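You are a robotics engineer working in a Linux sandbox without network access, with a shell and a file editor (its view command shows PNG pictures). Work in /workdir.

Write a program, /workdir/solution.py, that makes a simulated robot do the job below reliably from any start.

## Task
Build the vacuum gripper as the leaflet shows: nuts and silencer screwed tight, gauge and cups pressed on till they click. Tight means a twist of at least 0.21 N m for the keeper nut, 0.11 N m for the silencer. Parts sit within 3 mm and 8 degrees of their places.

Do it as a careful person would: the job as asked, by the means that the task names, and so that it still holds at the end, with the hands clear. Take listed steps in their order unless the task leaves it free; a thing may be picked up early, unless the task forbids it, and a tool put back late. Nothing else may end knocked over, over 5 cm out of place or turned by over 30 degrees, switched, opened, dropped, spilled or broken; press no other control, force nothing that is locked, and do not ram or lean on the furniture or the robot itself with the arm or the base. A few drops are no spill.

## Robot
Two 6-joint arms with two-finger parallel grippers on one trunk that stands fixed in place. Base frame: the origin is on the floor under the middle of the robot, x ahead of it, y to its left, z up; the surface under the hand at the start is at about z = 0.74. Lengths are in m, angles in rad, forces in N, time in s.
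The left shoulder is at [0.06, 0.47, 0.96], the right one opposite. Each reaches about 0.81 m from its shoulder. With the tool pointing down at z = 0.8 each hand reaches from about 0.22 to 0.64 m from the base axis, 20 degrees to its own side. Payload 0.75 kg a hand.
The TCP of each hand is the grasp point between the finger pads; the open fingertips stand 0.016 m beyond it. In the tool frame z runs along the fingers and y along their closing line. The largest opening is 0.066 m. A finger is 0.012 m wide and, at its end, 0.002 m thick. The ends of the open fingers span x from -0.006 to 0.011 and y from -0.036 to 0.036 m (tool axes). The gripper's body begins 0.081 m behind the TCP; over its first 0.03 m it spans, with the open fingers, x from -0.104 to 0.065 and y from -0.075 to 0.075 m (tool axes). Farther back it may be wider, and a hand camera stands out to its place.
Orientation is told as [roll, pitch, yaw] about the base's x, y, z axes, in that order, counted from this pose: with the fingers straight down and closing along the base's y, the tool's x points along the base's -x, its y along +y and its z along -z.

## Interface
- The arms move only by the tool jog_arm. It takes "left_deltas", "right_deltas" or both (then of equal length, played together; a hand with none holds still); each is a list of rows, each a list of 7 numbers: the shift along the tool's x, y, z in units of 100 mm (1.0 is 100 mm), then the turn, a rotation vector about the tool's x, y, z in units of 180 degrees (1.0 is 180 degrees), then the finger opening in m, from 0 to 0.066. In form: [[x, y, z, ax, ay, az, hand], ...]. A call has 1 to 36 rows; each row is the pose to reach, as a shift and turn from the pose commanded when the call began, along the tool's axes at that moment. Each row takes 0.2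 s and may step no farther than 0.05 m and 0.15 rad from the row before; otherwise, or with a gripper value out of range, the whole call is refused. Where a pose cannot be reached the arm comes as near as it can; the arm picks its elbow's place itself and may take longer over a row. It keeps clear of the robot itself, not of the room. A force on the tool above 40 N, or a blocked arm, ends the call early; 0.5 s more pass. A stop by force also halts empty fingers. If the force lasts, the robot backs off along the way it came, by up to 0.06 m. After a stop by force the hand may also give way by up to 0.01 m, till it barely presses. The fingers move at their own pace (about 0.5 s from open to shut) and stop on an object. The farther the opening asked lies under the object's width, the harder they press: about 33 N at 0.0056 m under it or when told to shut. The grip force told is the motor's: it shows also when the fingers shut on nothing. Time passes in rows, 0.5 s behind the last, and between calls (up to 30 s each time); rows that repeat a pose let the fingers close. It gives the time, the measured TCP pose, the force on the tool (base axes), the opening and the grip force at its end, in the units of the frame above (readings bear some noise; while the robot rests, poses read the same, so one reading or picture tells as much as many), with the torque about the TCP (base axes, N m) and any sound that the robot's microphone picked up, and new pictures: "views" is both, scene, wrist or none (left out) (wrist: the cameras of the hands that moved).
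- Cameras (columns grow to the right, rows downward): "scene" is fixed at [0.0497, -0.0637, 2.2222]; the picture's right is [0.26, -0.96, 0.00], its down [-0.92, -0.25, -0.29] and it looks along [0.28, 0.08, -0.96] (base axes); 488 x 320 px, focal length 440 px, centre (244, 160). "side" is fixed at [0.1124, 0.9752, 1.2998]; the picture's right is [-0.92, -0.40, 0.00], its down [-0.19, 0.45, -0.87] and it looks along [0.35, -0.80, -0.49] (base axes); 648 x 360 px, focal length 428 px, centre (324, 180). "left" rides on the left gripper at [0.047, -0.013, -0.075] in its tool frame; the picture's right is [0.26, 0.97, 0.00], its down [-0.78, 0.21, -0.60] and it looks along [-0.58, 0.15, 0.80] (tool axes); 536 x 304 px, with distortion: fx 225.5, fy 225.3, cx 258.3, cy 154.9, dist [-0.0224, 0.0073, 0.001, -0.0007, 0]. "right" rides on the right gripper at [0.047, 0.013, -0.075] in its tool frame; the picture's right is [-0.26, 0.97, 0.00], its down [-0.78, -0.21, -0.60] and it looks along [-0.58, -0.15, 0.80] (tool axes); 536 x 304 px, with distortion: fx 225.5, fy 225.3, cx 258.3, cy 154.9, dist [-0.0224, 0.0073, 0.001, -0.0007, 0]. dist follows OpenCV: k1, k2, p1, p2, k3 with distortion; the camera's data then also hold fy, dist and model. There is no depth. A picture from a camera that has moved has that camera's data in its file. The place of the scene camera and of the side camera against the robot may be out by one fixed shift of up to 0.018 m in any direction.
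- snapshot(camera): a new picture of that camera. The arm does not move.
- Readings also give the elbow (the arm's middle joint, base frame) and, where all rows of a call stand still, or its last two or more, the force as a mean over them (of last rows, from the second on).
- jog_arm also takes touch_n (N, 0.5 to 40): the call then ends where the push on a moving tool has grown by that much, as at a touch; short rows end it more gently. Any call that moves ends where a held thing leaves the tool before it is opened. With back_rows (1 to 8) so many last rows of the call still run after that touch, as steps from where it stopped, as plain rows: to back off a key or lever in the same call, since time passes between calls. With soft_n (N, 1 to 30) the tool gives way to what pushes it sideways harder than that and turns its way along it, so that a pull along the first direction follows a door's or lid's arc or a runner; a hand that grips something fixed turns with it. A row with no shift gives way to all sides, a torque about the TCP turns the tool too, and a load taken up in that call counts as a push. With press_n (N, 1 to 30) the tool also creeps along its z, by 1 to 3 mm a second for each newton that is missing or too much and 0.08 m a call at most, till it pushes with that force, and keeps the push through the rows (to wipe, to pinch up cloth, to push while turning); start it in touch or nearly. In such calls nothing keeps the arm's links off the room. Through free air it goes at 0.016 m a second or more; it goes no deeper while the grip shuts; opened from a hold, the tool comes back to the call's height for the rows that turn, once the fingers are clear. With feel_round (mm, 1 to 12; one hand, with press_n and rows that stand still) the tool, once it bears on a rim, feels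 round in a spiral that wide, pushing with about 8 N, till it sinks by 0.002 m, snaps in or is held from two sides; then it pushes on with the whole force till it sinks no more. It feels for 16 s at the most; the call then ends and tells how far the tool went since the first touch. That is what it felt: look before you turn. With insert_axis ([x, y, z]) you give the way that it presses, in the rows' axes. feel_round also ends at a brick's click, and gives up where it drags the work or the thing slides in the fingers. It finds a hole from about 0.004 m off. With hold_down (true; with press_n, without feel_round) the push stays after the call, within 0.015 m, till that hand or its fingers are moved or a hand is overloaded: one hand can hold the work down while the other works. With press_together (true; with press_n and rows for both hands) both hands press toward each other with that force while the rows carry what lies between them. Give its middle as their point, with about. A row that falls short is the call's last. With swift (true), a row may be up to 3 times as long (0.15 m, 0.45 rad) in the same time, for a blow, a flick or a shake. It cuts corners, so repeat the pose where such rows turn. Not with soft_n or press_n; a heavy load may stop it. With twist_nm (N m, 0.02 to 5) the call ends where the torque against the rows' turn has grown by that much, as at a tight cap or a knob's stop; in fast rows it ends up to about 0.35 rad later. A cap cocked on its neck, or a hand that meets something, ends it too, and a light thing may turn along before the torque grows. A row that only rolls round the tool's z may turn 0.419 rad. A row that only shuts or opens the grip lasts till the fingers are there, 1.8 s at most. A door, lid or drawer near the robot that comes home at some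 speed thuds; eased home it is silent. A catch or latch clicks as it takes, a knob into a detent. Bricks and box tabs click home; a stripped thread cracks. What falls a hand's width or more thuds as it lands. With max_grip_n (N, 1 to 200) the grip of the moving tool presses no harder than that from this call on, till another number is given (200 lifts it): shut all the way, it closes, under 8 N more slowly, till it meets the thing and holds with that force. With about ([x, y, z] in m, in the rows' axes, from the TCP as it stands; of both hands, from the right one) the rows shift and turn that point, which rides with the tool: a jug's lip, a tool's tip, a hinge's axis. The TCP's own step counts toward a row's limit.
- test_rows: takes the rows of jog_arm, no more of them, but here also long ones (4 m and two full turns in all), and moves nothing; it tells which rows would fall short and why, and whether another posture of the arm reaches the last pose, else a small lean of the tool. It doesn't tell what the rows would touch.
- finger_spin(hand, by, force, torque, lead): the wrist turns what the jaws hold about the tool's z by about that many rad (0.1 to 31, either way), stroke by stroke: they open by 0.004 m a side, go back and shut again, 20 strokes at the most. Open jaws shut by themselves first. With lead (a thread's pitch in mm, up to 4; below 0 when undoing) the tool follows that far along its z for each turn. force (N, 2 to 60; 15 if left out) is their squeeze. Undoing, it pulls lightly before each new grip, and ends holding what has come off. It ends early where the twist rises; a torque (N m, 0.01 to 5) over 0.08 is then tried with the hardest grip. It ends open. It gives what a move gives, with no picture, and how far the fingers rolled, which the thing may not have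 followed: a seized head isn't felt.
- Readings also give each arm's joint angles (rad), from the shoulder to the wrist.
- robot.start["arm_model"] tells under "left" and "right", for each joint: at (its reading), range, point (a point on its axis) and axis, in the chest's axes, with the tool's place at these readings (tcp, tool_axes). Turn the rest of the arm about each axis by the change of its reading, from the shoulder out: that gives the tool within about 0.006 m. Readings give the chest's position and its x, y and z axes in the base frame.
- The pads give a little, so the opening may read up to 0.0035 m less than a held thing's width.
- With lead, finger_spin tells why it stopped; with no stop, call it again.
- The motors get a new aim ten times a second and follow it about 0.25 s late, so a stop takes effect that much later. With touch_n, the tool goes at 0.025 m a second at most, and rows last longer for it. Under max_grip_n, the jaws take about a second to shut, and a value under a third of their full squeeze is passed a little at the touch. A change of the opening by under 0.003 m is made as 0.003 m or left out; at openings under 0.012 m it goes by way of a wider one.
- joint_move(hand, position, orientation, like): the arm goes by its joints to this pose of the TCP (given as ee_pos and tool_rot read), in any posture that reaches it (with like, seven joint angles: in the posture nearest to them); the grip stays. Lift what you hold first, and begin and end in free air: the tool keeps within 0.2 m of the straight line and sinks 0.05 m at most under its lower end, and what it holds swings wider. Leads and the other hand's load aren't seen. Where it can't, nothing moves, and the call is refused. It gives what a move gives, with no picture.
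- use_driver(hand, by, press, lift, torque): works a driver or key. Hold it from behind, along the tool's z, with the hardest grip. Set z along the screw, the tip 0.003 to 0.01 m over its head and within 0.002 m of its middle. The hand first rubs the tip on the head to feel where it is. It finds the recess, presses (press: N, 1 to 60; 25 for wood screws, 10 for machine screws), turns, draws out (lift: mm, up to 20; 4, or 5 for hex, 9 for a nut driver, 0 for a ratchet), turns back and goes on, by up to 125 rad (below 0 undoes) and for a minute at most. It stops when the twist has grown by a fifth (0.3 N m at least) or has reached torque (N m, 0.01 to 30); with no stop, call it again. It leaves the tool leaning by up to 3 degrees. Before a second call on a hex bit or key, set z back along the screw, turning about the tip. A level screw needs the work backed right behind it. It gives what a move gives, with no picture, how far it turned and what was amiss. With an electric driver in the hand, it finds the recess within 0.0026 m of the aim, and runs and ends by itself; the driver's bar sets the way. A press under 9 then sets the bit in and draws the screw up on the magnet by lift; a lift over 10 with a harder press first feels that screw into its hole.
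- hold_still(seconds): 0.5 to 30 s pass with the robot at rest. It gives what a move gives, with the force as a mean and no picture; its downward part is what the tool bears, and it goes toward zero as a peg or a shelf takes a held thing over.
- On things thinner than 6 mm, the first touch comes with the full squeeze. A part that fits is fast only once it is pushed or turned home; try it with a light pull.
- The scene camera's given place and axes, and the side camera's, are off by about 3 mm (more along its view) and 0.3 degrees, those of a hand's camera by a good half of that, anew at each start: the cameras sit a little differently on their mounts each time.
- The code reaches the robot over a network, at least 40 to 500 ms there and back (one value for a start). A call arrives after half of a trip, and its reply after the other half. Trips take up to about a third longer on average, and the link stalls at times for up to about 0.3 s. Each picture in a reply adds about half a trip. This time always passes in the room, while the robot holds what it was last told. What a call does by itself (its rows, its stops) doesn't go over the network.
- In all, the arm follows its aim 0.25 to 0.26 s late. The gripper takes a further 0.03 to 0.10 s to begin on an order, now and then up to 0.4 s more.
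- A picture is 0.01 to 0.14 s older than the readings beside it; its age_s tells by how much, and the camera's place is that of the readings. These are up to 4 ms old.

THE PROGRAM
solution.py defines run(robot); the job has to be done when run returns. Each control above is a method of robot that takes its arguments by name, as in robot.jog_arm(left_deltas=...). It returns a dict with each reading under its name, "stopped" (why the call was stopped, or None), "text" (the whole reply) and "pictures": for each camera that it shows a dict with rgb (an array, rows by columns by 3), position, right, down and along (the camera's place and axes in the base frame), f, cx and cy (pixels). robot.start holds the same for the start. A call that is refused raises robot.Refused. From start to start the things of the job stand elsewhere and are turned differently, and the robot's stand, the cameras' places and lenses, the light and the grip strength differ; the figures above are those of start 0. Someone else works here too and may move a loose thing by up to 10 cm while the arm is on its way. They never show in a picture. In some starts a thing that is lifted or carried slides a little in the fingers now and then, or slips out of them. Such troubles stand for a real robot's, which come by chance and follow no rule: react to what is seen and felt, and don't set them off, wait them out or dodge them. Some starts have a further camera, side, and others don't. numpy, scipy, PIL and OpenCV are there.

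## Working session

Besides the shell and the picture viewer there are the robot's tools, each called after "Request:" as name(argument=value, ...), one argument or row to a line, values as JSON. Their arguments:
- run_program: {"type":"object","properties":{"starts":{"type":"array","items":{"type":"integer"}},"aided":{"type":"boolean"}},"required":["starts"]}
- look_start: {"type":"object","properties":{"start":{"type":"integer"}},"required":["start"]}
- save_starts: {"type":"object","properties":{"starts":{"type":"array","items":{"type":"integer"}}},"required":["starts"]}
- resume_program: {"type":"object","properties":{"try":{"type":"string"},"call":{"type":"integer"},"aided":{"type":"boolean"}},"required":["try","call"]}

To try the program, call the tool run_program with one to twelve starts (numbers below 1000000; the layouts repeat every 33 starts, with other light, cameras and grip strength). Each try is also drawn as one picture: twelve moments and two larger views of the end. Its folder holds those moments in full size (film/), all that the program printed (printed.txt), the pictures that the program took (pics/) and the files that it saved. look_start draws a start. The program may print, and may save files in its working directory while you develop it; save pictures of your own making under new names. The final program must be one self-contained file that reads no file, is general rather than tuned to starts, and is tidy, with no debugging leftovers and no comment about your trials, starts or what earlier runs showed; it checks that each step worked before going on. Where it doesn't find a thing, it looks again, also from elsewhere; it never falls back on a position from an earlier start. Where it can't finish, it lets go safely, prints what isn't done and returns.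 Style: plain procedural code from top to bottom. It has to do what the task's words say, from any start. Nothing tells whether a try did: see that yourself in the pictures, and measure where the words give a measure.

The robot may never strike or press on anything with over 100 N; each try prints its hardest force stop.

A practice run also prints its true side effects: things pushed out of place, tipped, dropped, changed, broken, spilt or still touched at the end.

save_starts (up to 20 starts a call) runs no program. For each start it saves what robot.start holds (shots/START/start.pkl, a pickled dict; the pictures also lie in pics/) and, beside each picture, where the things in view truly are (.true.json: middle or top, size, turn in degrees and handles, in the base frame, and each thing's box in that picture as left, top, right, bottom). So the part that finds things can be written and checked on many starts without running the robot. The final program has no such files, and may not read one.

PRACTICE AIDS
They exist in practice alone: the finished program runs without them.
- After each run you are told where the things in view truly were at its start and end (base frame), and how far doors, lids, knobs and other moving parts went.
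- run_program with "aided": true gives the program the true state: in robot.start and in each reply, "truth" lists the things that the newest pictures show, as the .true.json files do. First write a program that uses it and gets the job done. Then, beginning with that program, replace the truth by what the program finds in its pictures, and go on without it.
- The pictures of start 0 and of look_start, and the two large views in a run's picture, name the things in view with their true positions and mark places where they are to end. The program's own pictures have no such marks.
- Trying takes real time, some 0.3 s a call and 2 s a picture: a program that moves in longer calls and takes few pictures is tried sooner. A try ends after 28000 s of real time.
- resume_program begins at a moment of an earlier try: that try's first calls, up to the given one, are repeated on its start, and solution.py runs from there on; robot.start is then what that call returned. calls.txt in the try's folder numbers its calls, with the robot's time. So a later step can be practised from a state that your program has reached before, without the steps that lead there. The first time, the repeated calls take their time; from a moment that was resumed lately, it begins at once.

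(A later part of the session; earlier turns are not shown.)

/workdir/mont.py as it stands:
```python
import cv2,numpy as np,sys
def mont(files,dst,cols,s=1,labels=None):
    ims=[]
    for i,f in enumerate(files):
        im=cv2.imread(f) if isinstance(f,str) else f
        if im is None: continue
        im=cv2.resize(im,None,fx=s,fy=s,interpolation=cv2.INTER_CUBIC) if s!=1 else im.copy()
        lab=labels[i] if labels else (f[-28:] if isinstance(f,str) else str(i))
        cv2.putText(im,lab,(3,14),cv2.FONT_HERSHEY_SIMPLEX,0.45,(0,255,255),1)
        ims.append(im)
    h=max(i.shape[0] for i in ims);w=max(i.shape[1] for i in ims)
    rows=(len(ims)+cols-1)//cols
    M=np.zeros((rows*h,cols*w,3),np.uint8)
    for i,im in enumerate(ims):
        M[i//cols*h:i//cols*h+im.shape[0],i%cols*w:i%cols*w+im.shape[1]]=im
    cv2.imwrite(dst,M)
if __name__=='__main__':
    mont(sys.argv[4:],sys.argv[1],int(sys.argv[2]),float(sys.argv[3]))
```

Request:
run_program(
  starts=[542,548,549,550,551,552,553,554,555,556,557,558],
)

```text
start 542: the program ran to its end; ended at 1911 s after 1168 calls; force stops 1, the hardest at 40 N; side effects: none; picture: runs/044_start542/film.png
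truly, at the start (base frame, m): bronze filter middle [0.518, 0.453, 0.755], turned -86.0 degrees; cup stem middle [0.672, 0.324, 0.765], turned -46.0 degrees; bronze filter middle [0.667, 0.48, 0.755], turned 38.0 degrees; cup stem middle [0.298, 0.191, 0.765], turned -38.0 degrees; bronze filter middle [0.609, 0.07, 0.755], turned -21.0 degrees; cup stem middle [0.375, 0.419, 0.765], turned -53.0 degrees; bronze filter middle [0.624, 0.11, 0.755], turned -97.0 degrees; cup stem middle [0.477, 0.217, 0.765], turned -15.0 degrees; keeper bar middle [0.572, -0.421, 0.745], turned -13.0 degrees; keeper bar middle [0.298, -0.293, 0.745], turned -96.0 degrees; ejector cartridge middle [0.438, 0.294, 0.756], turned 162.0 degrees; bellows cup middle [0.308, -0.043, 0.758], turned -32.0 degrees; bellows cup middle [0.414, -0.297, 0.758], turned -127.0 degrees; bellows cup middle [0.475, -0.207, 0.758], turned 149.0 degrees; bellows cup middle [0.549, -0.241, 0.758], turned 89.0 degrees; keeper nut middle [0.665, -0.282, 0.75], turned -131.0 degrees
truly, at the end (base frame, m): bronze filter middle [0.525, -0.071, 0.787], turned 101.0 degrees; cup stem middle [0.526, 0.07, 0.811], turned -75.0 degrees; bronze filter middle [0.525, 0.069, 0.787], turned -4.0 degrees; cup stem middle [0.525, -0.071, 0.811], turned -91.0 degrees; bronze filter middle [0.445, -0.07, 0.787], turned -30.0 degrees; cup stem middle [0.446, 0.07, 0.811], turned -89.0 degrees; bronze filter middle [0.446, 0.07, 0.787], turned 171.0 degrees; cup stem middle [0.445, -0.07, 0.811], turned 107.0 degrees; keeper bar middle [0.526, 0.0, 0.795], turned 89.0 degrees; keeper bar middle [0.445, 0.0, 0.795], turned 90.0 degrees; ejector cartridge middle [0.485, -0.119, 0.788], turned -88.0 degrees; bellows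 cup middle [0.526, 0.07, 0.844], turned -29.0 degrees; bellows cup middle [0.446, 0.07, 0.844], turned 132.0 degrees; bellows cup middle [0.445, -0.07, 0.844], turned 112.0 degrees; bellows cup middle [0.525, -0.071, 0.844], turned 125.0 degrees; keeper nut middle [0.525, 0.0, 0.81], turned -148.0 degrees
Trying again: the stem is not as it was seen.
Trying again: the bar is held up over its place.
Trying again: the bar slipped.
Trying again: the bar slipped.
Trying again: the bar does not go into its place.
Trying again: the gauge slipped.
The vacuum gripper is built.

start 548: the program ran to its end; ended at 1809 s after 1089 calls; force stops 1, the hardest at 40 N; side effects: none; picture: runs/044_start548/film.png
truly, at the start (base frame, m): bronze filter middle [0.497, 0.358, 0.755], turned 172.0 degrees; cup stem middle [0.334, 0.325, 0.765], turned 116.0 degrees; bronze filter middle [0.323, 0.413, 0.755], turned 87.0 degrees; cup stem middle [0.627, 0.151, 0.765], turned 167.0 degrees; bronze filter middle [0.45, 0.488, 0.755], turned -135.0 degrees; cup stem middle [0.407, 0.244, 0.765], turned 145.0 degrees; bronze filter middle [0.608, -0.006, 0.755], turned -129.0 degrees; cup stem middle [0.376, 0.391, 0.765], turned 66.0 degrees; keeper bar middle [0.586, -0.351, 0.745], turned 100.0 degrees; keeper bar middle [0.339, -0.294, 0.745], turned -120.0 degrees; ejector cartridge middle [0.668, 0.346, 0.756], turned -27.0 degrees; bellows cup middle [0.47, -0.312, 0.758], turned -87.0 degrees; bellows cup middle [0.393, -0.458, 0.758], turned 31.0 degrees; bellows cup middle [0.471, -0.224, 0.758], turned -52.0 degrees; bellows cup middle [0.594, -0.124, 0.758], turned 54.0 degrees; keeper nut middle [0.578, -0.512, 0.75], turned -100.0 degrees
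truly, at the end (base frame, m): bronze filter middle [0.525, 0.07, 0.787], turned 104.0 degrees; cup stem middle [0.445, -0.07, 0.811], turned -155.0 degrees; bronze filter middle [0.445, -0.07, 0.787], turned 138.0 degrees; cup stem middle [0.524, -0.07, 0.811], turned 112.0 degrees; bronze filter middle [0.445, 0.07, 0.787], turned 172.0 degrees; cup stem middle [0.525, 0.07, 0.811], turned 86.0 degrees; bronze filter middle [0.525, -0.07, 0.787], turned 140.0 degrees; cup stem middle [0.445, 0.07, 0.811], turned 112.0 degrees; keeper bar middle [0.525, 0.0, 0.795], turned 90.0 degrees; keeper bar middle [0.445, 0.001, 0.795], turned -90.0 degrees; ejector cartridge middle [0.485, -0.118, 0.788], turned -21.0 degrees; bellows cup middle [0.445, 0.07, 0.844], turned 65.0 degrees; bellows cup middle [0.445, -0.07, 0.844], turned -7.0 degrees; bellows cup middle [0.524, -0.07, 0.844], turned -92.0 degrees; bellows cup middle [0.525, 0.07, 0.844], turned 133.0 degrees; keeper nut middle [0.445, 0.0, 0.81], turned -77.0 degrees
Trying again: the stem is not as it was seen.
The vacuum gripper is built.

start 549: the program ran to its end; ended at 1605 s after 963 calls; force stops 1, the hardest at 40 N; side effects: none; picture: runs/044_start549/film.png
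truly, at the start (base frame, m): bronze filter middle [0.324, 0.406, 0.755], turned -5.0 degrees; cup stem middle [0.398, 0.523, 0.765], turned 166.0 degrees; bronze filter middle [0.347, 0.347, 0.755], turned 147.0 degrees; cup stem middle [0.266, 0.197, 0.765], turned 65.0 degrees; bronze filter middle [0.554, 0.072, 0.755], turned 109.0 degrees; cup stem middle [0.574, 0.491, 0.765], turned 107.0 degrees; bronze filter middle [0.389, 0.472, 0.755], turned -137.0 degrees; cup stem middle [0.453, 0.319, 0.765], turned -37.0 degrees; keeper bar middle [0.355, -0.287, 0.745], turned -93.0 degrees; keeper bar middle [0.267, -0.176, 0.745], turned -80.0 degrees; ejector cartridge middle [0.406, 0.579, 0.756], turned -159.0 degrees; bellows cup middle [0.501, -0.249, 0.758], turned 158.0 degrees; bellows cup middle [0.545, -0.034, 0.758], turned 27.0 degrees; bellows cup middle [0.447, -0.326, 0.758], turned 77.0 degrees; bellows cup middle [0.621, -0.236, 0.758], turned -145.0 degrees; keeper nut middle [0.492, -0.39, 0.75], turned 120.0 degrees
truly, at the end (base frame, m): bronze filter middle [0.394, 0.12, 0.787], turned -58.0 degrees; cup stem middle [0.475, 0.12, 0.811], turned 147.0 degrees; bronze filter middle [0.475, 0.12, 0.787], turned 128.0 degrees; cup stem middle [0.395, -0.02, 0.811], turned 133.0 degrees; bronze filter middle [0.475, -0.02, 0.787], turned 89.0 degrees; cup stem middle [0.475, -0.02, 0.811], turned 103.0 degrees; bronze filter middle [0.395, -0.02, 0.787], turned 87.0 degrees; cup stem middle [0.394, 0.12, 0.811], turned -65.0 degrees; keeper bar middle [0.475, 0.05, 0.795], turned 90.0 degrees; keeper bar middle [0.395, 0.051, 0.795], turned 90.0 degrees; bellows cup middle [0.395, -0.02, 0.844], turned 171.0 degrees; bellows cup middle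 [0.475, -0.02, 0.844], turned 114.0 degrees; bellows cup middle [0.475, 0.12, 0.844], turned -19.0 degrees; bellows cup middle [0.394, 0.12, 0.844], turned -148.0 degrees; keeper nut middle [0.395, 0.05, 0.81], turned 159.0 degrees; keeper nut middle [0.475, 0.05, 0.81], turned -124.0 degrees
Trying again: the stem slipped.
Trying again: the nut is not as it was seen.
The vacuum gripper is built.

start 550: the program ran to its end; ended at 1814 s after 937 calls; force stops 0; side effects: none; picture: runs/044_start550/film.png
truly, at the start (base frame, m): bronze filter middle [0.471, 0.329, 0.755], turned 159.0 degrees; cup stem middle [0.407, 0.188, 0.765], turned 46.0 degrees; bronze filter middle [0.628, 0.188, 0.755], turned 108.0 degrees; cup stem middle [0.558, 0.055, 0.765], turned 22.0 degrees; bronze filter middle [0.568, 0.134, 0.755], turned -105.0 degrees; cup stem middle [0.308, -0.062, 0.765], turned -149.0 degrees; bronze filter middle [0.452, 0.285, 0.755], turned -40.0 degrees; cup stem middle [0.584, 0.234, 0.765], turned -4.0 degrees; keeper bar middle [0.34, -0.452, 0.745], turned 60.0 degrees; keeper bar middle [0.298, -0.281, 0.745], turned 34.0 degrees; ejector cartridge middle [0.317, 0.14, 0.756], turned 147.0 degrees; bellows cup middle [0.575, -0.064, 0.758], turned -24.0 degrees; bellows cup middle [0.58, -0.187, 0.758], turned -1.0 degrees; bellows cup middle [0.663, -0.509, 0.758], turned 57.0 degrees; bellows cup middle [0.455, -0.333, 0.758], turned -59.0 degrees; keeper nut middle [0.459, -0.548, 0.75], turned 106.0 degrees
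truly, at the end (base frame, m): bronze filter middle [0.395, 0.02, 0.787], turned 115.0 degrees; cup stem middle [0.394, 0.02, 0.811], turned 31.0 degrees; bronze filter middle [0.395, -0.12, 0.787], turned 91.0 degrees; cup stem middle [0.394, -0.12, 0.811], turned 0.0 degrees; bronze filter middle [0.475, 0.02, 0.787], turned -129.0 degrees; cup stem middle [0.475, -0.119, 0.811], turned -135.0 degrees; bronze filter middle [0.475, -0.12, 0.787], turned 149.0 degrees; cup stem middle [0.474, 0.021, 0.811], turned -26.0 degrees; keeper bar middle [0.474, -0.049, 0.795], turned -90.0 degrees; keeper bar middle [0.394, -0.049, 0.795], turned 90.0 degrees; ejector cartridge middle [0.435, -0.167, 0.788], turned 18.0 degrees; bellows cup middle [0.394, 0.02, 0.844], turned 33.0 degrees; bellows cup middle [0.394, -0.12, 0.844], turned -3.0 degrees; bellows cup middle [0.474, 0.021, 0.844], turned 101.0 degrees; bellows cup middle [0.475, -0.119, 0.844], turned -38.0 degrees; keeper nut middle [0.475, -0.05, 0.81], turned 171.0 degrees
The vacuum gripper is built.

start 551: the program ran to its end; ended at 1692 s after 978 calls; force stops 1, the hardest at 40 N; side effects: none; picture: runs/044_start551/film.png
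truly, at the start (base frame, m): bronze filter middle [0.51, 0.368, 0.755], turned 94.0 degrees; cup stem middle [0.37, 0.169, 0.765], turned 53.0 degrees; bronze filter middle [0.442, 0.209, 0.755], turned -27.0 degrees; cup stem middle [0.33, 0.086, 0.765], turned -102.0 degrees; bronze filter middle [0.316, 0.161, 0.755], turned -144.0 degrees; cup stem middle [0.511, 0.117, 0.765], turned -75.0 degrees; bronze filter middle [0.305, 0.016, 0.755], turned 164.0 degrees; cup stem middle [0.37, 0.299, 0.765], turned -35.0 degrees; keeper bar middle [0.406, -0.414, 0.745], turned 96.0 degrees; keeper bar middle [0.305, -0.192, 0.745], turned 99.0 degrees; ejector cartridge middle [0.613, -0.157, 0.756], turned -166.0 degrees; bellows cup middle [0.603, -0.494, 0.758], turned 114.0 degrees; bellows cup middle [0.549, -0.376, 0.758], turned -178.0 degrees; bellows cup middle [0.33, -0.554, 0.758], turned -125.0 degrees; bellows cup middle [0.684, -0.379, 0.758], turned 32.0 degrees; keeper nut middle [0.411, -0.286, 0.75], turned 80.0 degrees
truly, at the end (base frame, m): bronze filter middle [0.445, -0.171, 0.787], turned 24.0 degrees; cup stem middle [0.525, -0.17, 0.811], turned 103.0 degrees; bronze filter middle [0.445, -0.031, 0.787], turned 4.0 degrees; cup stem middle [0.524, -0.03, 0.811], turned -123.0 degrees; bronze filter middle [0.524, -0.17, 0.787], turned -140.0 degrees; cup stem middle [0.445, -0.031, 0.811], turned -110.0 degrees; bronze filter middle [0.525, -0.03, 0.787], turned 104.0 degrees; cup stem middle [0.445, -0.171, 0.811], turned -90.0 degrees; keeper bar middle [0.524, -0.1, 0.795], turned -90.0 degrees; keeper bar middle [0.445, -0.1, 0.795], turned 90.0 degrees; ejector cartridge middle [0.485, -0.219, 0.788], turned 165.0 degrees;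 bellows cup middle [0.445, -0.031, 0.844], turned 166.0 degrees; bellows cup middle [0.525, -0.17, 0.844], turned -156.0 degrees; bellows cup middle [0.445, -0.171, 0.844], turned -69.0 degrees; bellows cup middle [0.524, -0.03, 0.844], turned 68.0 degrees; keeper nut middle [0.445, -0.1, 0.81], turned 152.0 degrees
Trying again: the stem is not as it was seen.
The vacuum gripper is built.

start 552: the program ran to its end; ended at 1583 s after 945 calls; force stops 0; side effects: none; picture: runs/044_start552/film.png
truly, at the start (base frame, m): bronze filter middle [0.431, 0.261, 0.755], turned 125.0 degrees; cup stem middle [0.334, 0.293, 0.765], turned 50.0 degrees; bronze filter middle [0.315, 0.03, 0.755], turned 138.0 degrees; cup stem middle [0.49, 0.436, 0.765], turned 68.0 degrees; bronze filter middle [0.297, 0.237, 0.755], turned -115.0 degrees; cup stem middle [0.666, 0.447, 0.765], turned 86.0 degrees; bronze filter middle [0.456, 0.295, 0.755], turned -6.0 degrees; cup stem middle [0.409, 0.419, 0.765], turned -16.0 degrees; keeper bar middle [0.402, -0.224, 0.745], turned -92.0 degrees; keeper bar middle [0.32, -0.182, 0.745], turned -73.0 degrees; ejector cartridge middle [0.395, 0.05, 0.756], turned -36.0 degrees; bellows cup middle [0.649, -0.309, 0.758], turned -70.0 degrees; bellows cup middle [0.518, -0.191, 0.758], turned 78.0 degrees; bellows cup middle [0.594, -0.17, 0.758], turned 30.0 degrees; bellows cup middle [0.6, -0.042, 0.758], turned -150.0 degrees; keeper nut middle [0.489, -0.258, 0.75], turned -13.0 degrees
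truly, at the end (base frame, m): bronze filter middle [0.445, -0.02, 0.787], turned 164.0 degrees; cup stem middle [0.444, -0.02, 0.811], turned -89.0 degrees; bronze filter middle [0.525, 0.12, 0.787], turned 157.0 degrees; cup stem middle [0.525, -0.02, 0.811], turned -84.0 degrees; bronze filter middle [0.444, 0.12, 0.787], turned -122.0 degrees; cup stem middle [0.525, 0.12, 0.811], turned 63.0 degrees; bronze filter middle [0.525, -0.02, 0.787], turned 73.0 degrees; cup stem middle [0.444, 0.12, 0.811], turned -47.0 degrees; keeper bar middle [0.444, 0.05, 0.795], turned 90.0 degrees; keeper bar middle [0.525, 0.049, 0.795], turned -90.0 degrees; ejector cartridge middle [0.485, -0.068, 0.788], turned -123.0 degrees; bellows cup middle [0.525, -0.02, 0.844], turned -61.0 degrees; bellows cup middle [0.525, 0.12, 0.844], turned 133.0 degrees; bellows cup middle [0.444, -0.02, 0.844], turned 21.0 degrees; bellows cup middle [0.444, 0.12, 0.844], turned -111.0 degrees; keeper nut middle [0.445, 0.049, 0.81], turned -114.0 degrees
Trying again: the bar is not as it was seen.
The vacuum gripper is built.

start 553: the program ran to its end; ended at 1699 s after 1100 calls; force stops 0; side effects: none; picture: runs/044_start553/film.png
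truly, at the start (base frame, m): bronze filter middle [0.623, 0.103, 0.755], turned 155.0 degrees; cup stem middle [0.468, 0.213, 0.765], turned 101.0 degrees; bronze filter middle [0.415, 0.197, 0.755], turned -109.0 degrees; cup stem middle [0.508, 0.27, 0.765], turned -69.0 degrees; bronze filter middle [0.664, 0.395, 0.755], turned -58.0 degrees; cup stem middle [0.309, -0.003, 0.765], turned -144.0 degrees; bronze filter middle [0.636, -0.101, 0.755], turned -7.0 degrees; cup stem middle [0.353, 0.395, 0.765], turned -122.0 degrees; keeper bar middle [0.455, -0.374, 0.745], turned -107.0 degrees; keeper bar middle [0.316, -0.335, 0.745], turned -78.0 degrees; ejector cartridge middle [0.278, 0.078, 0.756], turned 107.0 degrees; bellows cup middle [0.764, -0.298, 0.758], turned 130.0 degrees; bellows cup middle [0.557, -0.223, 0.758], turned 75.0 degrees; bellows cup middle [0.471, -0.198, 0.758], turned -59.0 degrees; bellows cup middle [0.285, -0.077, 0.758], turned 174.0 degrees; keeper nut middle [0.632, -0.279, 0.75], turned 108.0 degrees
truly, at the end (base frame, m): bronze filter middle [0.445, -0.071, 0.787], turned 134.0 degrees; cup stem middle [0.444, -0.07, 0.811], turned 169.0 degrees; bronze filter middle [0.445, 0.069, 0.787], turned -86.0 degrees; cup stem middle [0.445, 0.07, 0.811], turned -80.0 degrees; bronze filter middle [0.525, 0.069, 0.787], turned -96.0 degrees; cup stem middle [0.524, 0.069, 0.811], turned -104.0 degrees; bronze filter middle [0.525, -0.07, 0.787], turned -8.0 degrees; cup stem middle [0.524, -0.07, 0.811], turned -44.0 degrees; keeper bar middle [0.524, -0.001, 0.795], turned 90.0 degrees; keeper bar middle [0.444, 0.0, 0.795], turned 90.0 degrees; ejector cartridge middle [0.484, -0.118, 0.788], turned 57.0 degrees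; bellows cup middle [0.444, -0.07, 0.844], turned 83.0 degrees; bellows cup middle [0.524, -0.07, 0.844], turned 90.0 degrees; bellows cup middle [0.445, 0.07, 0.844], turned -97.0 degrees; bellows cup middle [0.524, 0.069, 0.844], turned -148.0 degrees; keeper nut middle [0.525, 0.0, 0.81], turned 126.0 degrees
Trying again: the bar is not as it was seen.
The vacuum gripper is built.

start 554: the program ran to its end; ended at 1794 s after 1020 calls; force stops 0; side effects: none; picture: runs/044_start554/film.png
truly, at the start (base frame, m): bronze filter middle [0.695, 0.292, 0.755], turned -170.0 degrees; cup stem middle [0.414, 0.448, 0.765], turned -75.0 degrees; bronze filter middle [0.511, 0.282, 0.755], turned 46.0 degrees; cup stem middle [0.286, 0.128, 0.765], turned -59.0 degrees; bronze filter middle [0.513, 0.368, 0.755], turned -117.0 degrees; cup stem middle [0.428, 0.374, 0.765], turned 168.0 degrees; bronze filter middle [0.552, 0.552, 0.755], turned 100.0 degrees; cup stem middle [0.615, 0.129, 0.765], turned 121.0 degrees; keeper bar middle [0.413, -0.235, 0.745], turned -94.0 degrees; keeper bar middle [0.324, -0.261, 0.745], turned -85.0 degrees; ejector cartridge middle [0.359, 0.223, 0.756], turned 163.0 degrees; bellows cup middle [0.599, -0.243, 0.758], turned -63.0 degrees; bellows cup middle [0.723, -0.42, 0.758], turned -166.0 degrees; bellows cup middle [0.333, -0.008, 0.758], turned 2.0 degrees; bellows cup middle [0.602, -0.111, 0.758], turned 175.0 degrees; keeper nut middle [0.717, -0.245, 0.75], turned 155.0 degrees
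truly, at the end (base frame, m): bronze filter middle [0.444, -0.021, 0.787], turned 153.0 degrees; cup stem middle [0.445, 0.12, 0.811], turned -116.0 degrees; bronze filter middle [0.525, -0.021, 0.787], turned 124.0 degrees; cup stem middle [0.525, 0.12, 0.811], turned -68.0 degrees; bronze filter middle [0.445, 0.12, 0.787], turned -145.0 degrees; cup stem middle [0.525, -0.021, 0.811], turned 5.0 degrees; bronze filter middle [0.525, 0.12, 0.787], turned 55.0 degrees; cup stem middle [0.445, -0.02, 0.811], turned 139.0 degrees; keeper bar middle [0.445, 0.049, 0.795], turned 90.0 degrees; keeper bar middle [0.525, 0.049, 0.795], turned -90.0 degrees; ejector cartridge middle [0.485, -0.068, 0.788], turned 39.0 degrees; bellows cup middle [0.445, 0.12, 0.844], turned -99.0 degrees; bellows cup middle [0.525, -0.021, 0.844], turned -147.0 degrees; bellows cup middle [0.525, 0.12, 0.844], turned 24.0 degrees; bellows cup middle [0.445, -0.02, 0.844], turned -147.0 degrees; keeper nut middle [0.445, 0.05, 0.81], turned 175.0 degrees
The vacuum gripper is built.

start 555: the program ran to its end; ended at 2035 s after 981 calls; force stops 1, the hardest at 40 N; side effects: none; picture: runs/044_start555/film.png
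truly, at the start (base frame, m): bronze filter middle [0.648, 0.316, 0.755], turned -153.0 degrees; cup stem middle [0.389, 0.491, 0.765], turned -165.0 degrees; bronze filter middle [0.711, 0.53, 0.755], turned 81.0 degrees; cup stem middle [0.453, 0.419, 0.765], turned -68.0 degrees; bronze filter middle [0.311, 0.142, 0.755], turned -12.0 degrees; cup stem middle [0.362, 0.241, 0.765], turned -116.0 degrees; bronze filter middle [0.263, 0.282, 0.755], turned -36.0 degrees; cup stem middle [0.694, 0.354, 0.765], turned 62.0 degrees; keeper bar middle [0.345, 0.008, 0.745], turned -74.0 degrees; keeper bar middle [0.37, -0.385, 0.745], turned 8.0 degrees; ejector cartridge middle [0.612, 0.213, 0.756], turned 84.0 degrees; bellows cup middle [0.439, -0.199, 0.758], turned 90.0 degrees; bellows cup middle [0.494, -0.282, 0.758], turned -172.0 degrees; bellows cup middle [0.507, -0.383, 0.758], turned 167.0 degrees; bellows cup middle [0.655, -0.23, 0.758], turned 4.0 degrees; keeper nut middle [0.411, -0.138, 0.75], turned 79.0 degrees
truly, at the end (base frame, m): bronze filter middle [0.525, 0.03, 0.787], turned 169.0 degrees; cup stem middle [0.445, 0.17, 0.811], turned 153.0 degrees; bronze filter middle [0.445, 0.03, 0.787], turned 48.0 degrees; cup stem middle [0.525, 0.17, 0.811], turned -84.0 degrees; bronze filter middle [0.525, 0.17, 0.787], turned 6.0 degrees; cup stem middle [0.445, 0.03, 0.811], turned -179.0 degrees; bronze filter middle [0.445, 0.17, 0.787], turned -29.0 degrees; cup stem middle [0.525, 0.03, 0.811], turned 42.0 degrees; keeper bar middle [0.525, 0.1, 0.795], turned -90.0 degrees; keeper bar middle [0.445, 0.1, 0.795], turned 90.0 degrees; ejector cartridge middle [0.485, -0.018, 0.788], turned 50.0 degrees; bellows cup middle [0.445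, 0.03, 0.844], turned 157.0 degrees; bellows cup middle [0.445, 0.17, 0.844], turned -111.0 degrees; bellows cup middle [0.525, 0.17, 0.844], turned -113.0 degrees; bellows cup middle [0.525, 0.03, 0.844], turned 59.0 degrees; keeper nut middle [0.525, 0.1, 0.81], turned 106.0 degrees
The vacuum gripper is built.

start 556: the program ran to its end; ended at 1810 s after 970 calls; force stops 0; side effects: none; picture: runs/044_start556/film.png
truly, at the start (base frame, m): bronze filter middle [0.463, 0.495, 0.755], turned 80.0 degrees; cup stem middle [0.454, 0.356, 0.765], turned -49.0 degrees; bronze filter middle [0.648, 0.286, 0.755], turned -129.0 degrees; cup stem middle [0.313, 0.17, 0.765], turned 83.0 degrees; bronze filter middle [0.606, 0.161, 0.755], turned 28.0 degrees; cup stem middle [0.648, 0.371, 0.765], turned 63.0 degrees; bronze filter middle [0.329, 0.077, 0.755], turned -131.0 degrees; cup stem middle [0.5, 0.274, 0.765], turned -128.0 degrees; keeper bar middle [0.414, -0.303, 0.745], turned -77.0 degrees; keeper bar middle [0.303, -0.147, 0.745], turned -109.0 degrees; ejector cartridge middle [0.514, 0.348, 0.756], turned -49.0 degrees; bellows cup middle [0.642, -0.39, 0.758], turned -146.0 degrees; bellows cup middle [0.531, -0.276, 0.758], turned -156.0 degrees; bellows cup middle [0.537, -0.18, 0.758], turned -41.0 degrees; bellows cup middle [0.595, -0.077, 0.758], turned 126.0 degrees; keeper nut middle [0.495, -0.38, 0.75], turned -18.0 degrees
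truly, at the end (base frame, m): bronze filter middle [0.525, -0.02, 0.788], turned 166.0 degrees; cup stem middle [0.445, 0.12, 0.811], turned -74.0 degrees; bronze filter middle [0.445, 0.12, 0.787], turned 169.0 degrees; cup stem middle [0.525, -0.021, 0.811], turned 67.0 degrees; bronze filter middle [0.445, -0.02, 0.787], turned -15.0 degrees; cup stem middle [0.445, -0.02, 0.811], turned 22.0 degrees; bronze filter middle [0.525, 0.12, 0.787], turned -115.0 degrees; cup stem middle [0.525, 0.12, 0.811], turned -140.0 degrees; keeper bar middle [0.445, 0.051, 0.795], turned 90.0 degrees; keeper bar middle [0.525, 0.05, 0.795], turned -90.0 degrees; ejector cartridge middle [0.485, -0.068, 0.788], turned 45.0 degrees; bellows cup middle [0.525, -0.021, 0.844], turned -140.0 degrees; bellows cup middle [0.445, 0.12, 0.844], turned 138.0 degrees; bellows cup middle [0.445, -0.02, 0.844], turned -32.0 degrees; bellows cup middle [0.525, 0.12, 0.844], turned 165.0 degrees; keeper nut middle [0.525, 0.05, 0.81], turned -156.0 degrees
The vacuum gripper is built.

start 557: the program ran to its end; ended at 1993 s after 940 calls; force stops 0; side effects: none; picture: runs/044_start557/film.png
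truly, at the start (base frame, m): bronze filter middle [0.616, 0.178, 0.755], turned 159.0 degrees; cup stem middle [0.436, 0.484, 0.765], turned 122.0 degrees; bronze filter middle [0.599, 0.242, 0.755], turned -140.0 degrees; cup stem middle [0.321, 0.35, 0.765], turned -64.0 degrees; bronze filter middle [0.313, 0.096, 0.755], turned -160.0 degrees; cup stem middle [0.447, 0.354, 0.765], turned 157.0 degrees; bronze filter middle [0.284, 0.417, 0.755], turned -126.0 degrees; cup stem middle [0.413, 0.423, 0.765], turned 68.0 degrees; keeper bar middle [0.401, -0.199, 0.745], turned -94.0 degrees; keeper bar middle [0.288, -0.159, 0.745], turned -87.0 degrees; ejector cartridge middle [0.613, 0.285, 0.756], turned 131.0 degrees; bellows cup middle [0.691, -0.362, 0.758], turned 151.0 degrees; bellows cup middle [0.304, 0.0, 0.758], turned 109.0 degrees; bellows cup middle [0.643, -0.231, 0.758], turned 67.0 degrees; bellows cup middle [0.505, -0.39, 0.758], turned 67.0 degrees; keeper nut middle [0.546, -0.279, 0.75], turned -166.0 degrees
truly, at the end (base frame, m): bronze filter middle [0.525, 0.03, 0.787], turned 144.0 degrees; cup stem middle [0.525, 0.03, 0.811], turned -175.0 degrees; bronze filter middle [0.445, 0.03, 0.787], turned 172.0 degrees; cup stem middle [0.445, 0.03, 0.811], turned 170.0 degrees; bronze filter middle [0.525, 0.17, 0.787], turned -136.0 degrees; cup stem middle [0.525, 0.17, 0.811], turned 140.0 degrees; bronze filter middle [0.444, 0.17, 0.787], turned -151.0 degrees; cup stem middle [0.444, 0.17, 0.811], turned 26.0 degrees; keeper bar middle [0.445, 0.1, 0.795], turned 90.0 degrees; keeper bar middle [0.525, 0.099, 0.795], turned -90.0 degrees; ejector cartridge middle [0.485, -0.018, 0.788], turned 121.0 degrees; bellows cup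 middle [0.525, 0.03, 0.844], turned 148.0 degrees; bellows cup middle [0.525, 0.17, 0.844], turned 139.0 degrees; bellows cup middle [0.445, 0.03, 0.844], turned 98.0 degrees; bellows cup middle [0.444, 0.17, 0.844], turned 142.0 degrees; keeper nut middle [0.445, 0.1, 0.81], turned -75.0 degrees
Trying again: the gauge is not as it was seen.
The vacuum gripper is built.

start 558: the program ran to its end; ended at 1813 s after 995 calls; force stops 0; side effects: none; picture: runs/044_start558/film.png
truly, at the start (base frame, m): bronze filter middle [0.469, 0.326, 0.755], turned -13.0 degrees; cup stem middle [0.621, 0.312, 0.765], turned -173.0 degrees; bronze filter middle [0.372, 0.429, 0.755], turned 98.0 degrees; cup stem middle [0.419, 0.356, 0.765], turned 79.0 degrees; bronze filter middle [0.39, 0.481, 0.755], turned 116.0 degrees; cup stem middle [0.476, 0.471, 0.765], turned -31.0 degrees; bronze filter middle [0.47, 0.412, 0.755], turned 48.0 degrees; cup stem middle [0.359, 0.04, 0.765], turned -159.0 degrees; keeper bar middle [0.341, -0.205, 0.745], turned 36.0 degrees; keeper bar middle [0.279, 0.019, 0.745], turned -93.0 degrees; ejector cartridge middle [0.632, 0.484, 0.756], turned 132.0 degrees; bellows cup middle [0.579, -0.116, 0.758], turned -6.0 degrees; bellows cup middle [0.653, -0.379, 0.758], turned 33.0 degrees; bellows cup middle [0.592, 0.04, 0.758], turned 14.0 degrees; bellows cup middle [0.65, -0.192, 0.758], turned -93.0 degrees; keeper nut middle [0.498, -0.283, 0.75], turned -134.0 degrees
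truly, at the end (base frame, m): bronze filter middle [0.525, 0.17, 0.787], turned -24.0 degrees; cup stem middle [0.525, 0.03, 0.811], turned 140.0 degrees; bronze filter middle [0.445, 0.03, 0.787], turned 139.0 degrees; cup stem middle [0.444, 0.17, 0.811], turned 70.0 degrees; bronze filter middle [0.444, 0.17, 0.787], turned 43.0 degrees; cup stem middle [0.525, 0.17, 0.811], turned -53.0 degrees; bronze filter middle [0.525, 0.03, 0.787], turned -104.0 degrees; cup stem middle [0.445, 0.03, 0.811], turned -173.0 degrees; keeper bar middle [0.445, 0.099, 0.795], turned 90.0 degrees; keeper bar middle [0.525, 0.101, 0.795], turned -90.0 degrees; ejector cartridge middle [0.485, -0.018, 0.788], turned 59.0 degrees; bellows cup middle [0.445, 0.03, 0.844], turned -8.0 degrees; bellows cup middle [0.444, 0.17, 0.844], turned 110.0 degrees; bellows cup middle [0.525, 0.17, 0.844], turned -130.0 degrees; bellows cup middle [0.525, 0.03, 0.844], turned -101.0 degrees; keeper nut middle [0.445, 0.1, 0.81], turned -15.0 degrees
Trying again: the fingers did not close on the gauge.
The vacuum gripper is built.
```

```bash
cd /workdir; cmp solution.py runs/044_start558/solution.py && cmp solution.py final_g.py && echo same; python mont.py v/m.png 3 1 runs/044_start5{42,48,49,50,51,52,53,54,55,56,57,58}/film/11_*.png; grep -h -E "no click|as tight as" runs/044_start*/printed.txt | sort | uniq -c; head -20 solution.py; grep -n -E "^\s*#" solution.py | cut -c1-140
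```

```text
same
"""Builds the vacuum gripper on its manifold plate: cartridge, filters, stems, keeper bars, nuts, gauge, silencer, cups.

The scene camera finds the plate and the parts by their colours. The hands' cameras fit each thing's outline, and every sighting
of the plate refines how far the arms' readings are off. Each part is taken, lined up over its seat by sight, pushed or screwed
home and looked at again. After a trouble the hands are freed, the table is surveyed anew and the step is planned afresh.

Poses are 4 x 4 matrices in the base frame unless said otherwise; lengths are in m, the shapes' figures in mm.
"""
import itertools
import math

import cv2
import numpy as np
from scipy.spatial.transform import Rotation

UP = np.array([0.0, 0.0, 1.0])
DOWN = np.diag([-1.0, 1.0, -1.0])
JOINTS = [0, 1, 3, 4, 5, 6]
TABLE = 0.74
OPEN = 0.066
30:# ---------------------------------------------------------------- geometry
95:# -------------------------------------------------------------- kinematics
187:# ------------------------------------------------- shapes of the parts, in mm
242:# Each material's colours against the table's, as logarithms (red over green, blue over green, brightness), and their spreads.
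330:# ------------------------------------------------- fitting outlines to pictures
542:# ---------------------------------------------------- telling things by colour
646:# ------------------------------------------------------------------- moving
775:# ------------------------------- the hands' cameras, and the arms' true places
877:# ------------------------------------------------------ keeping the hand clear
1327:# ------------------------------------------------------------ finding the parts
1600:# --------------------------------------------------------- taking and placing
1774:# ------------------------------------------------------- pushing and screwing
2062:# ------------------------------------------------------------------- the job
```

View /workdir/v/m.png

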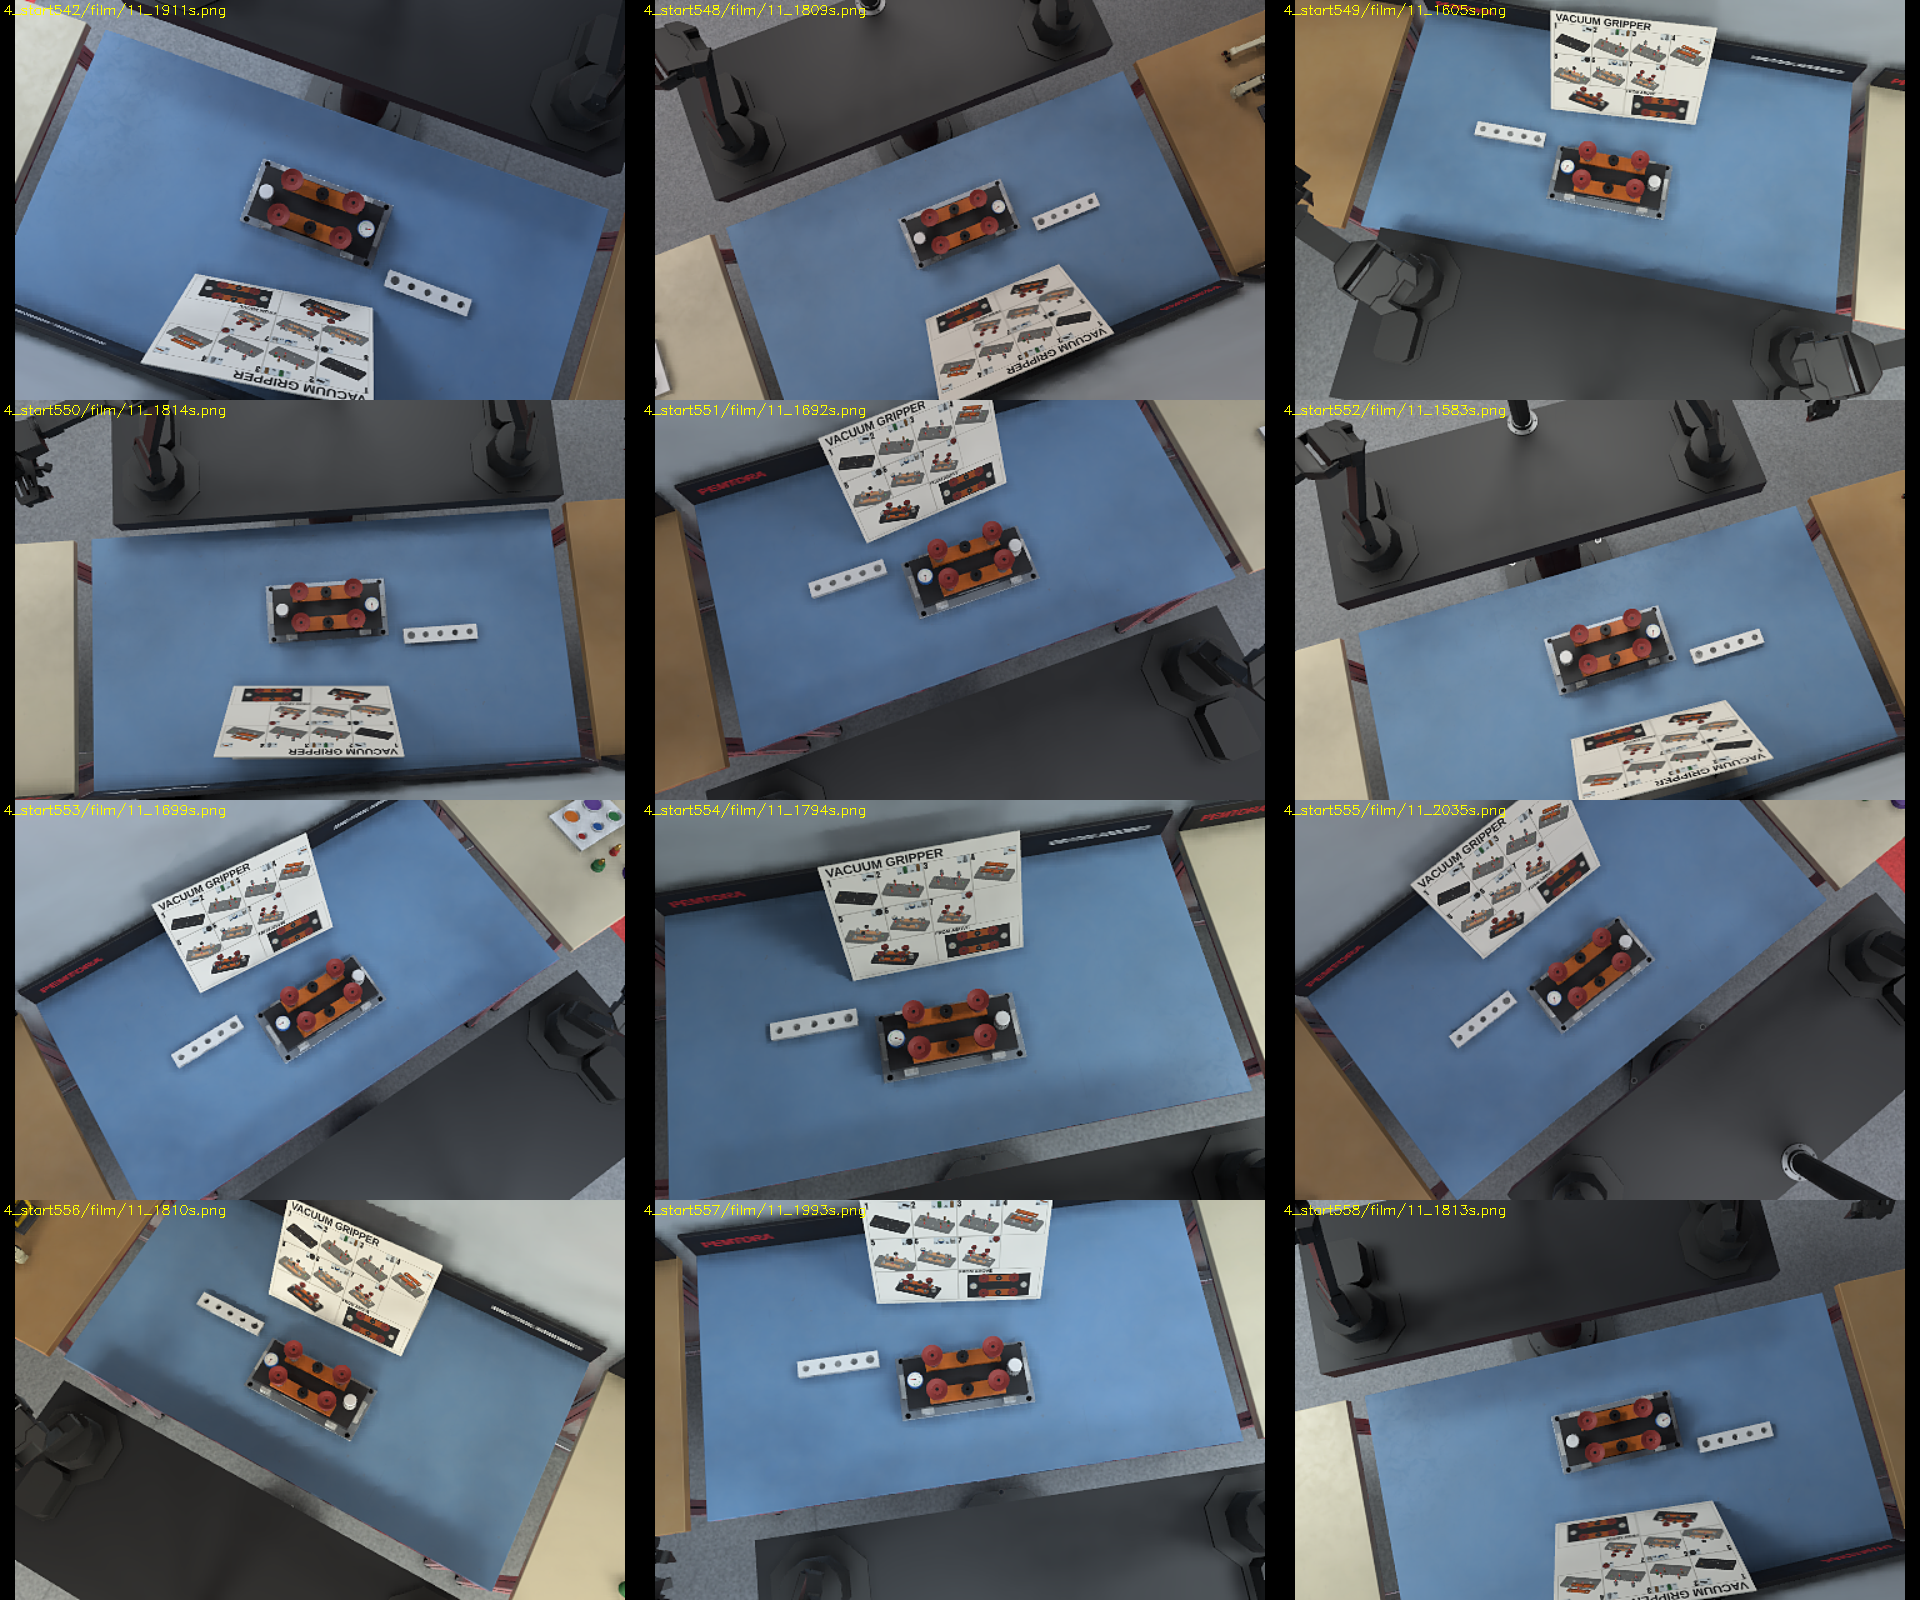

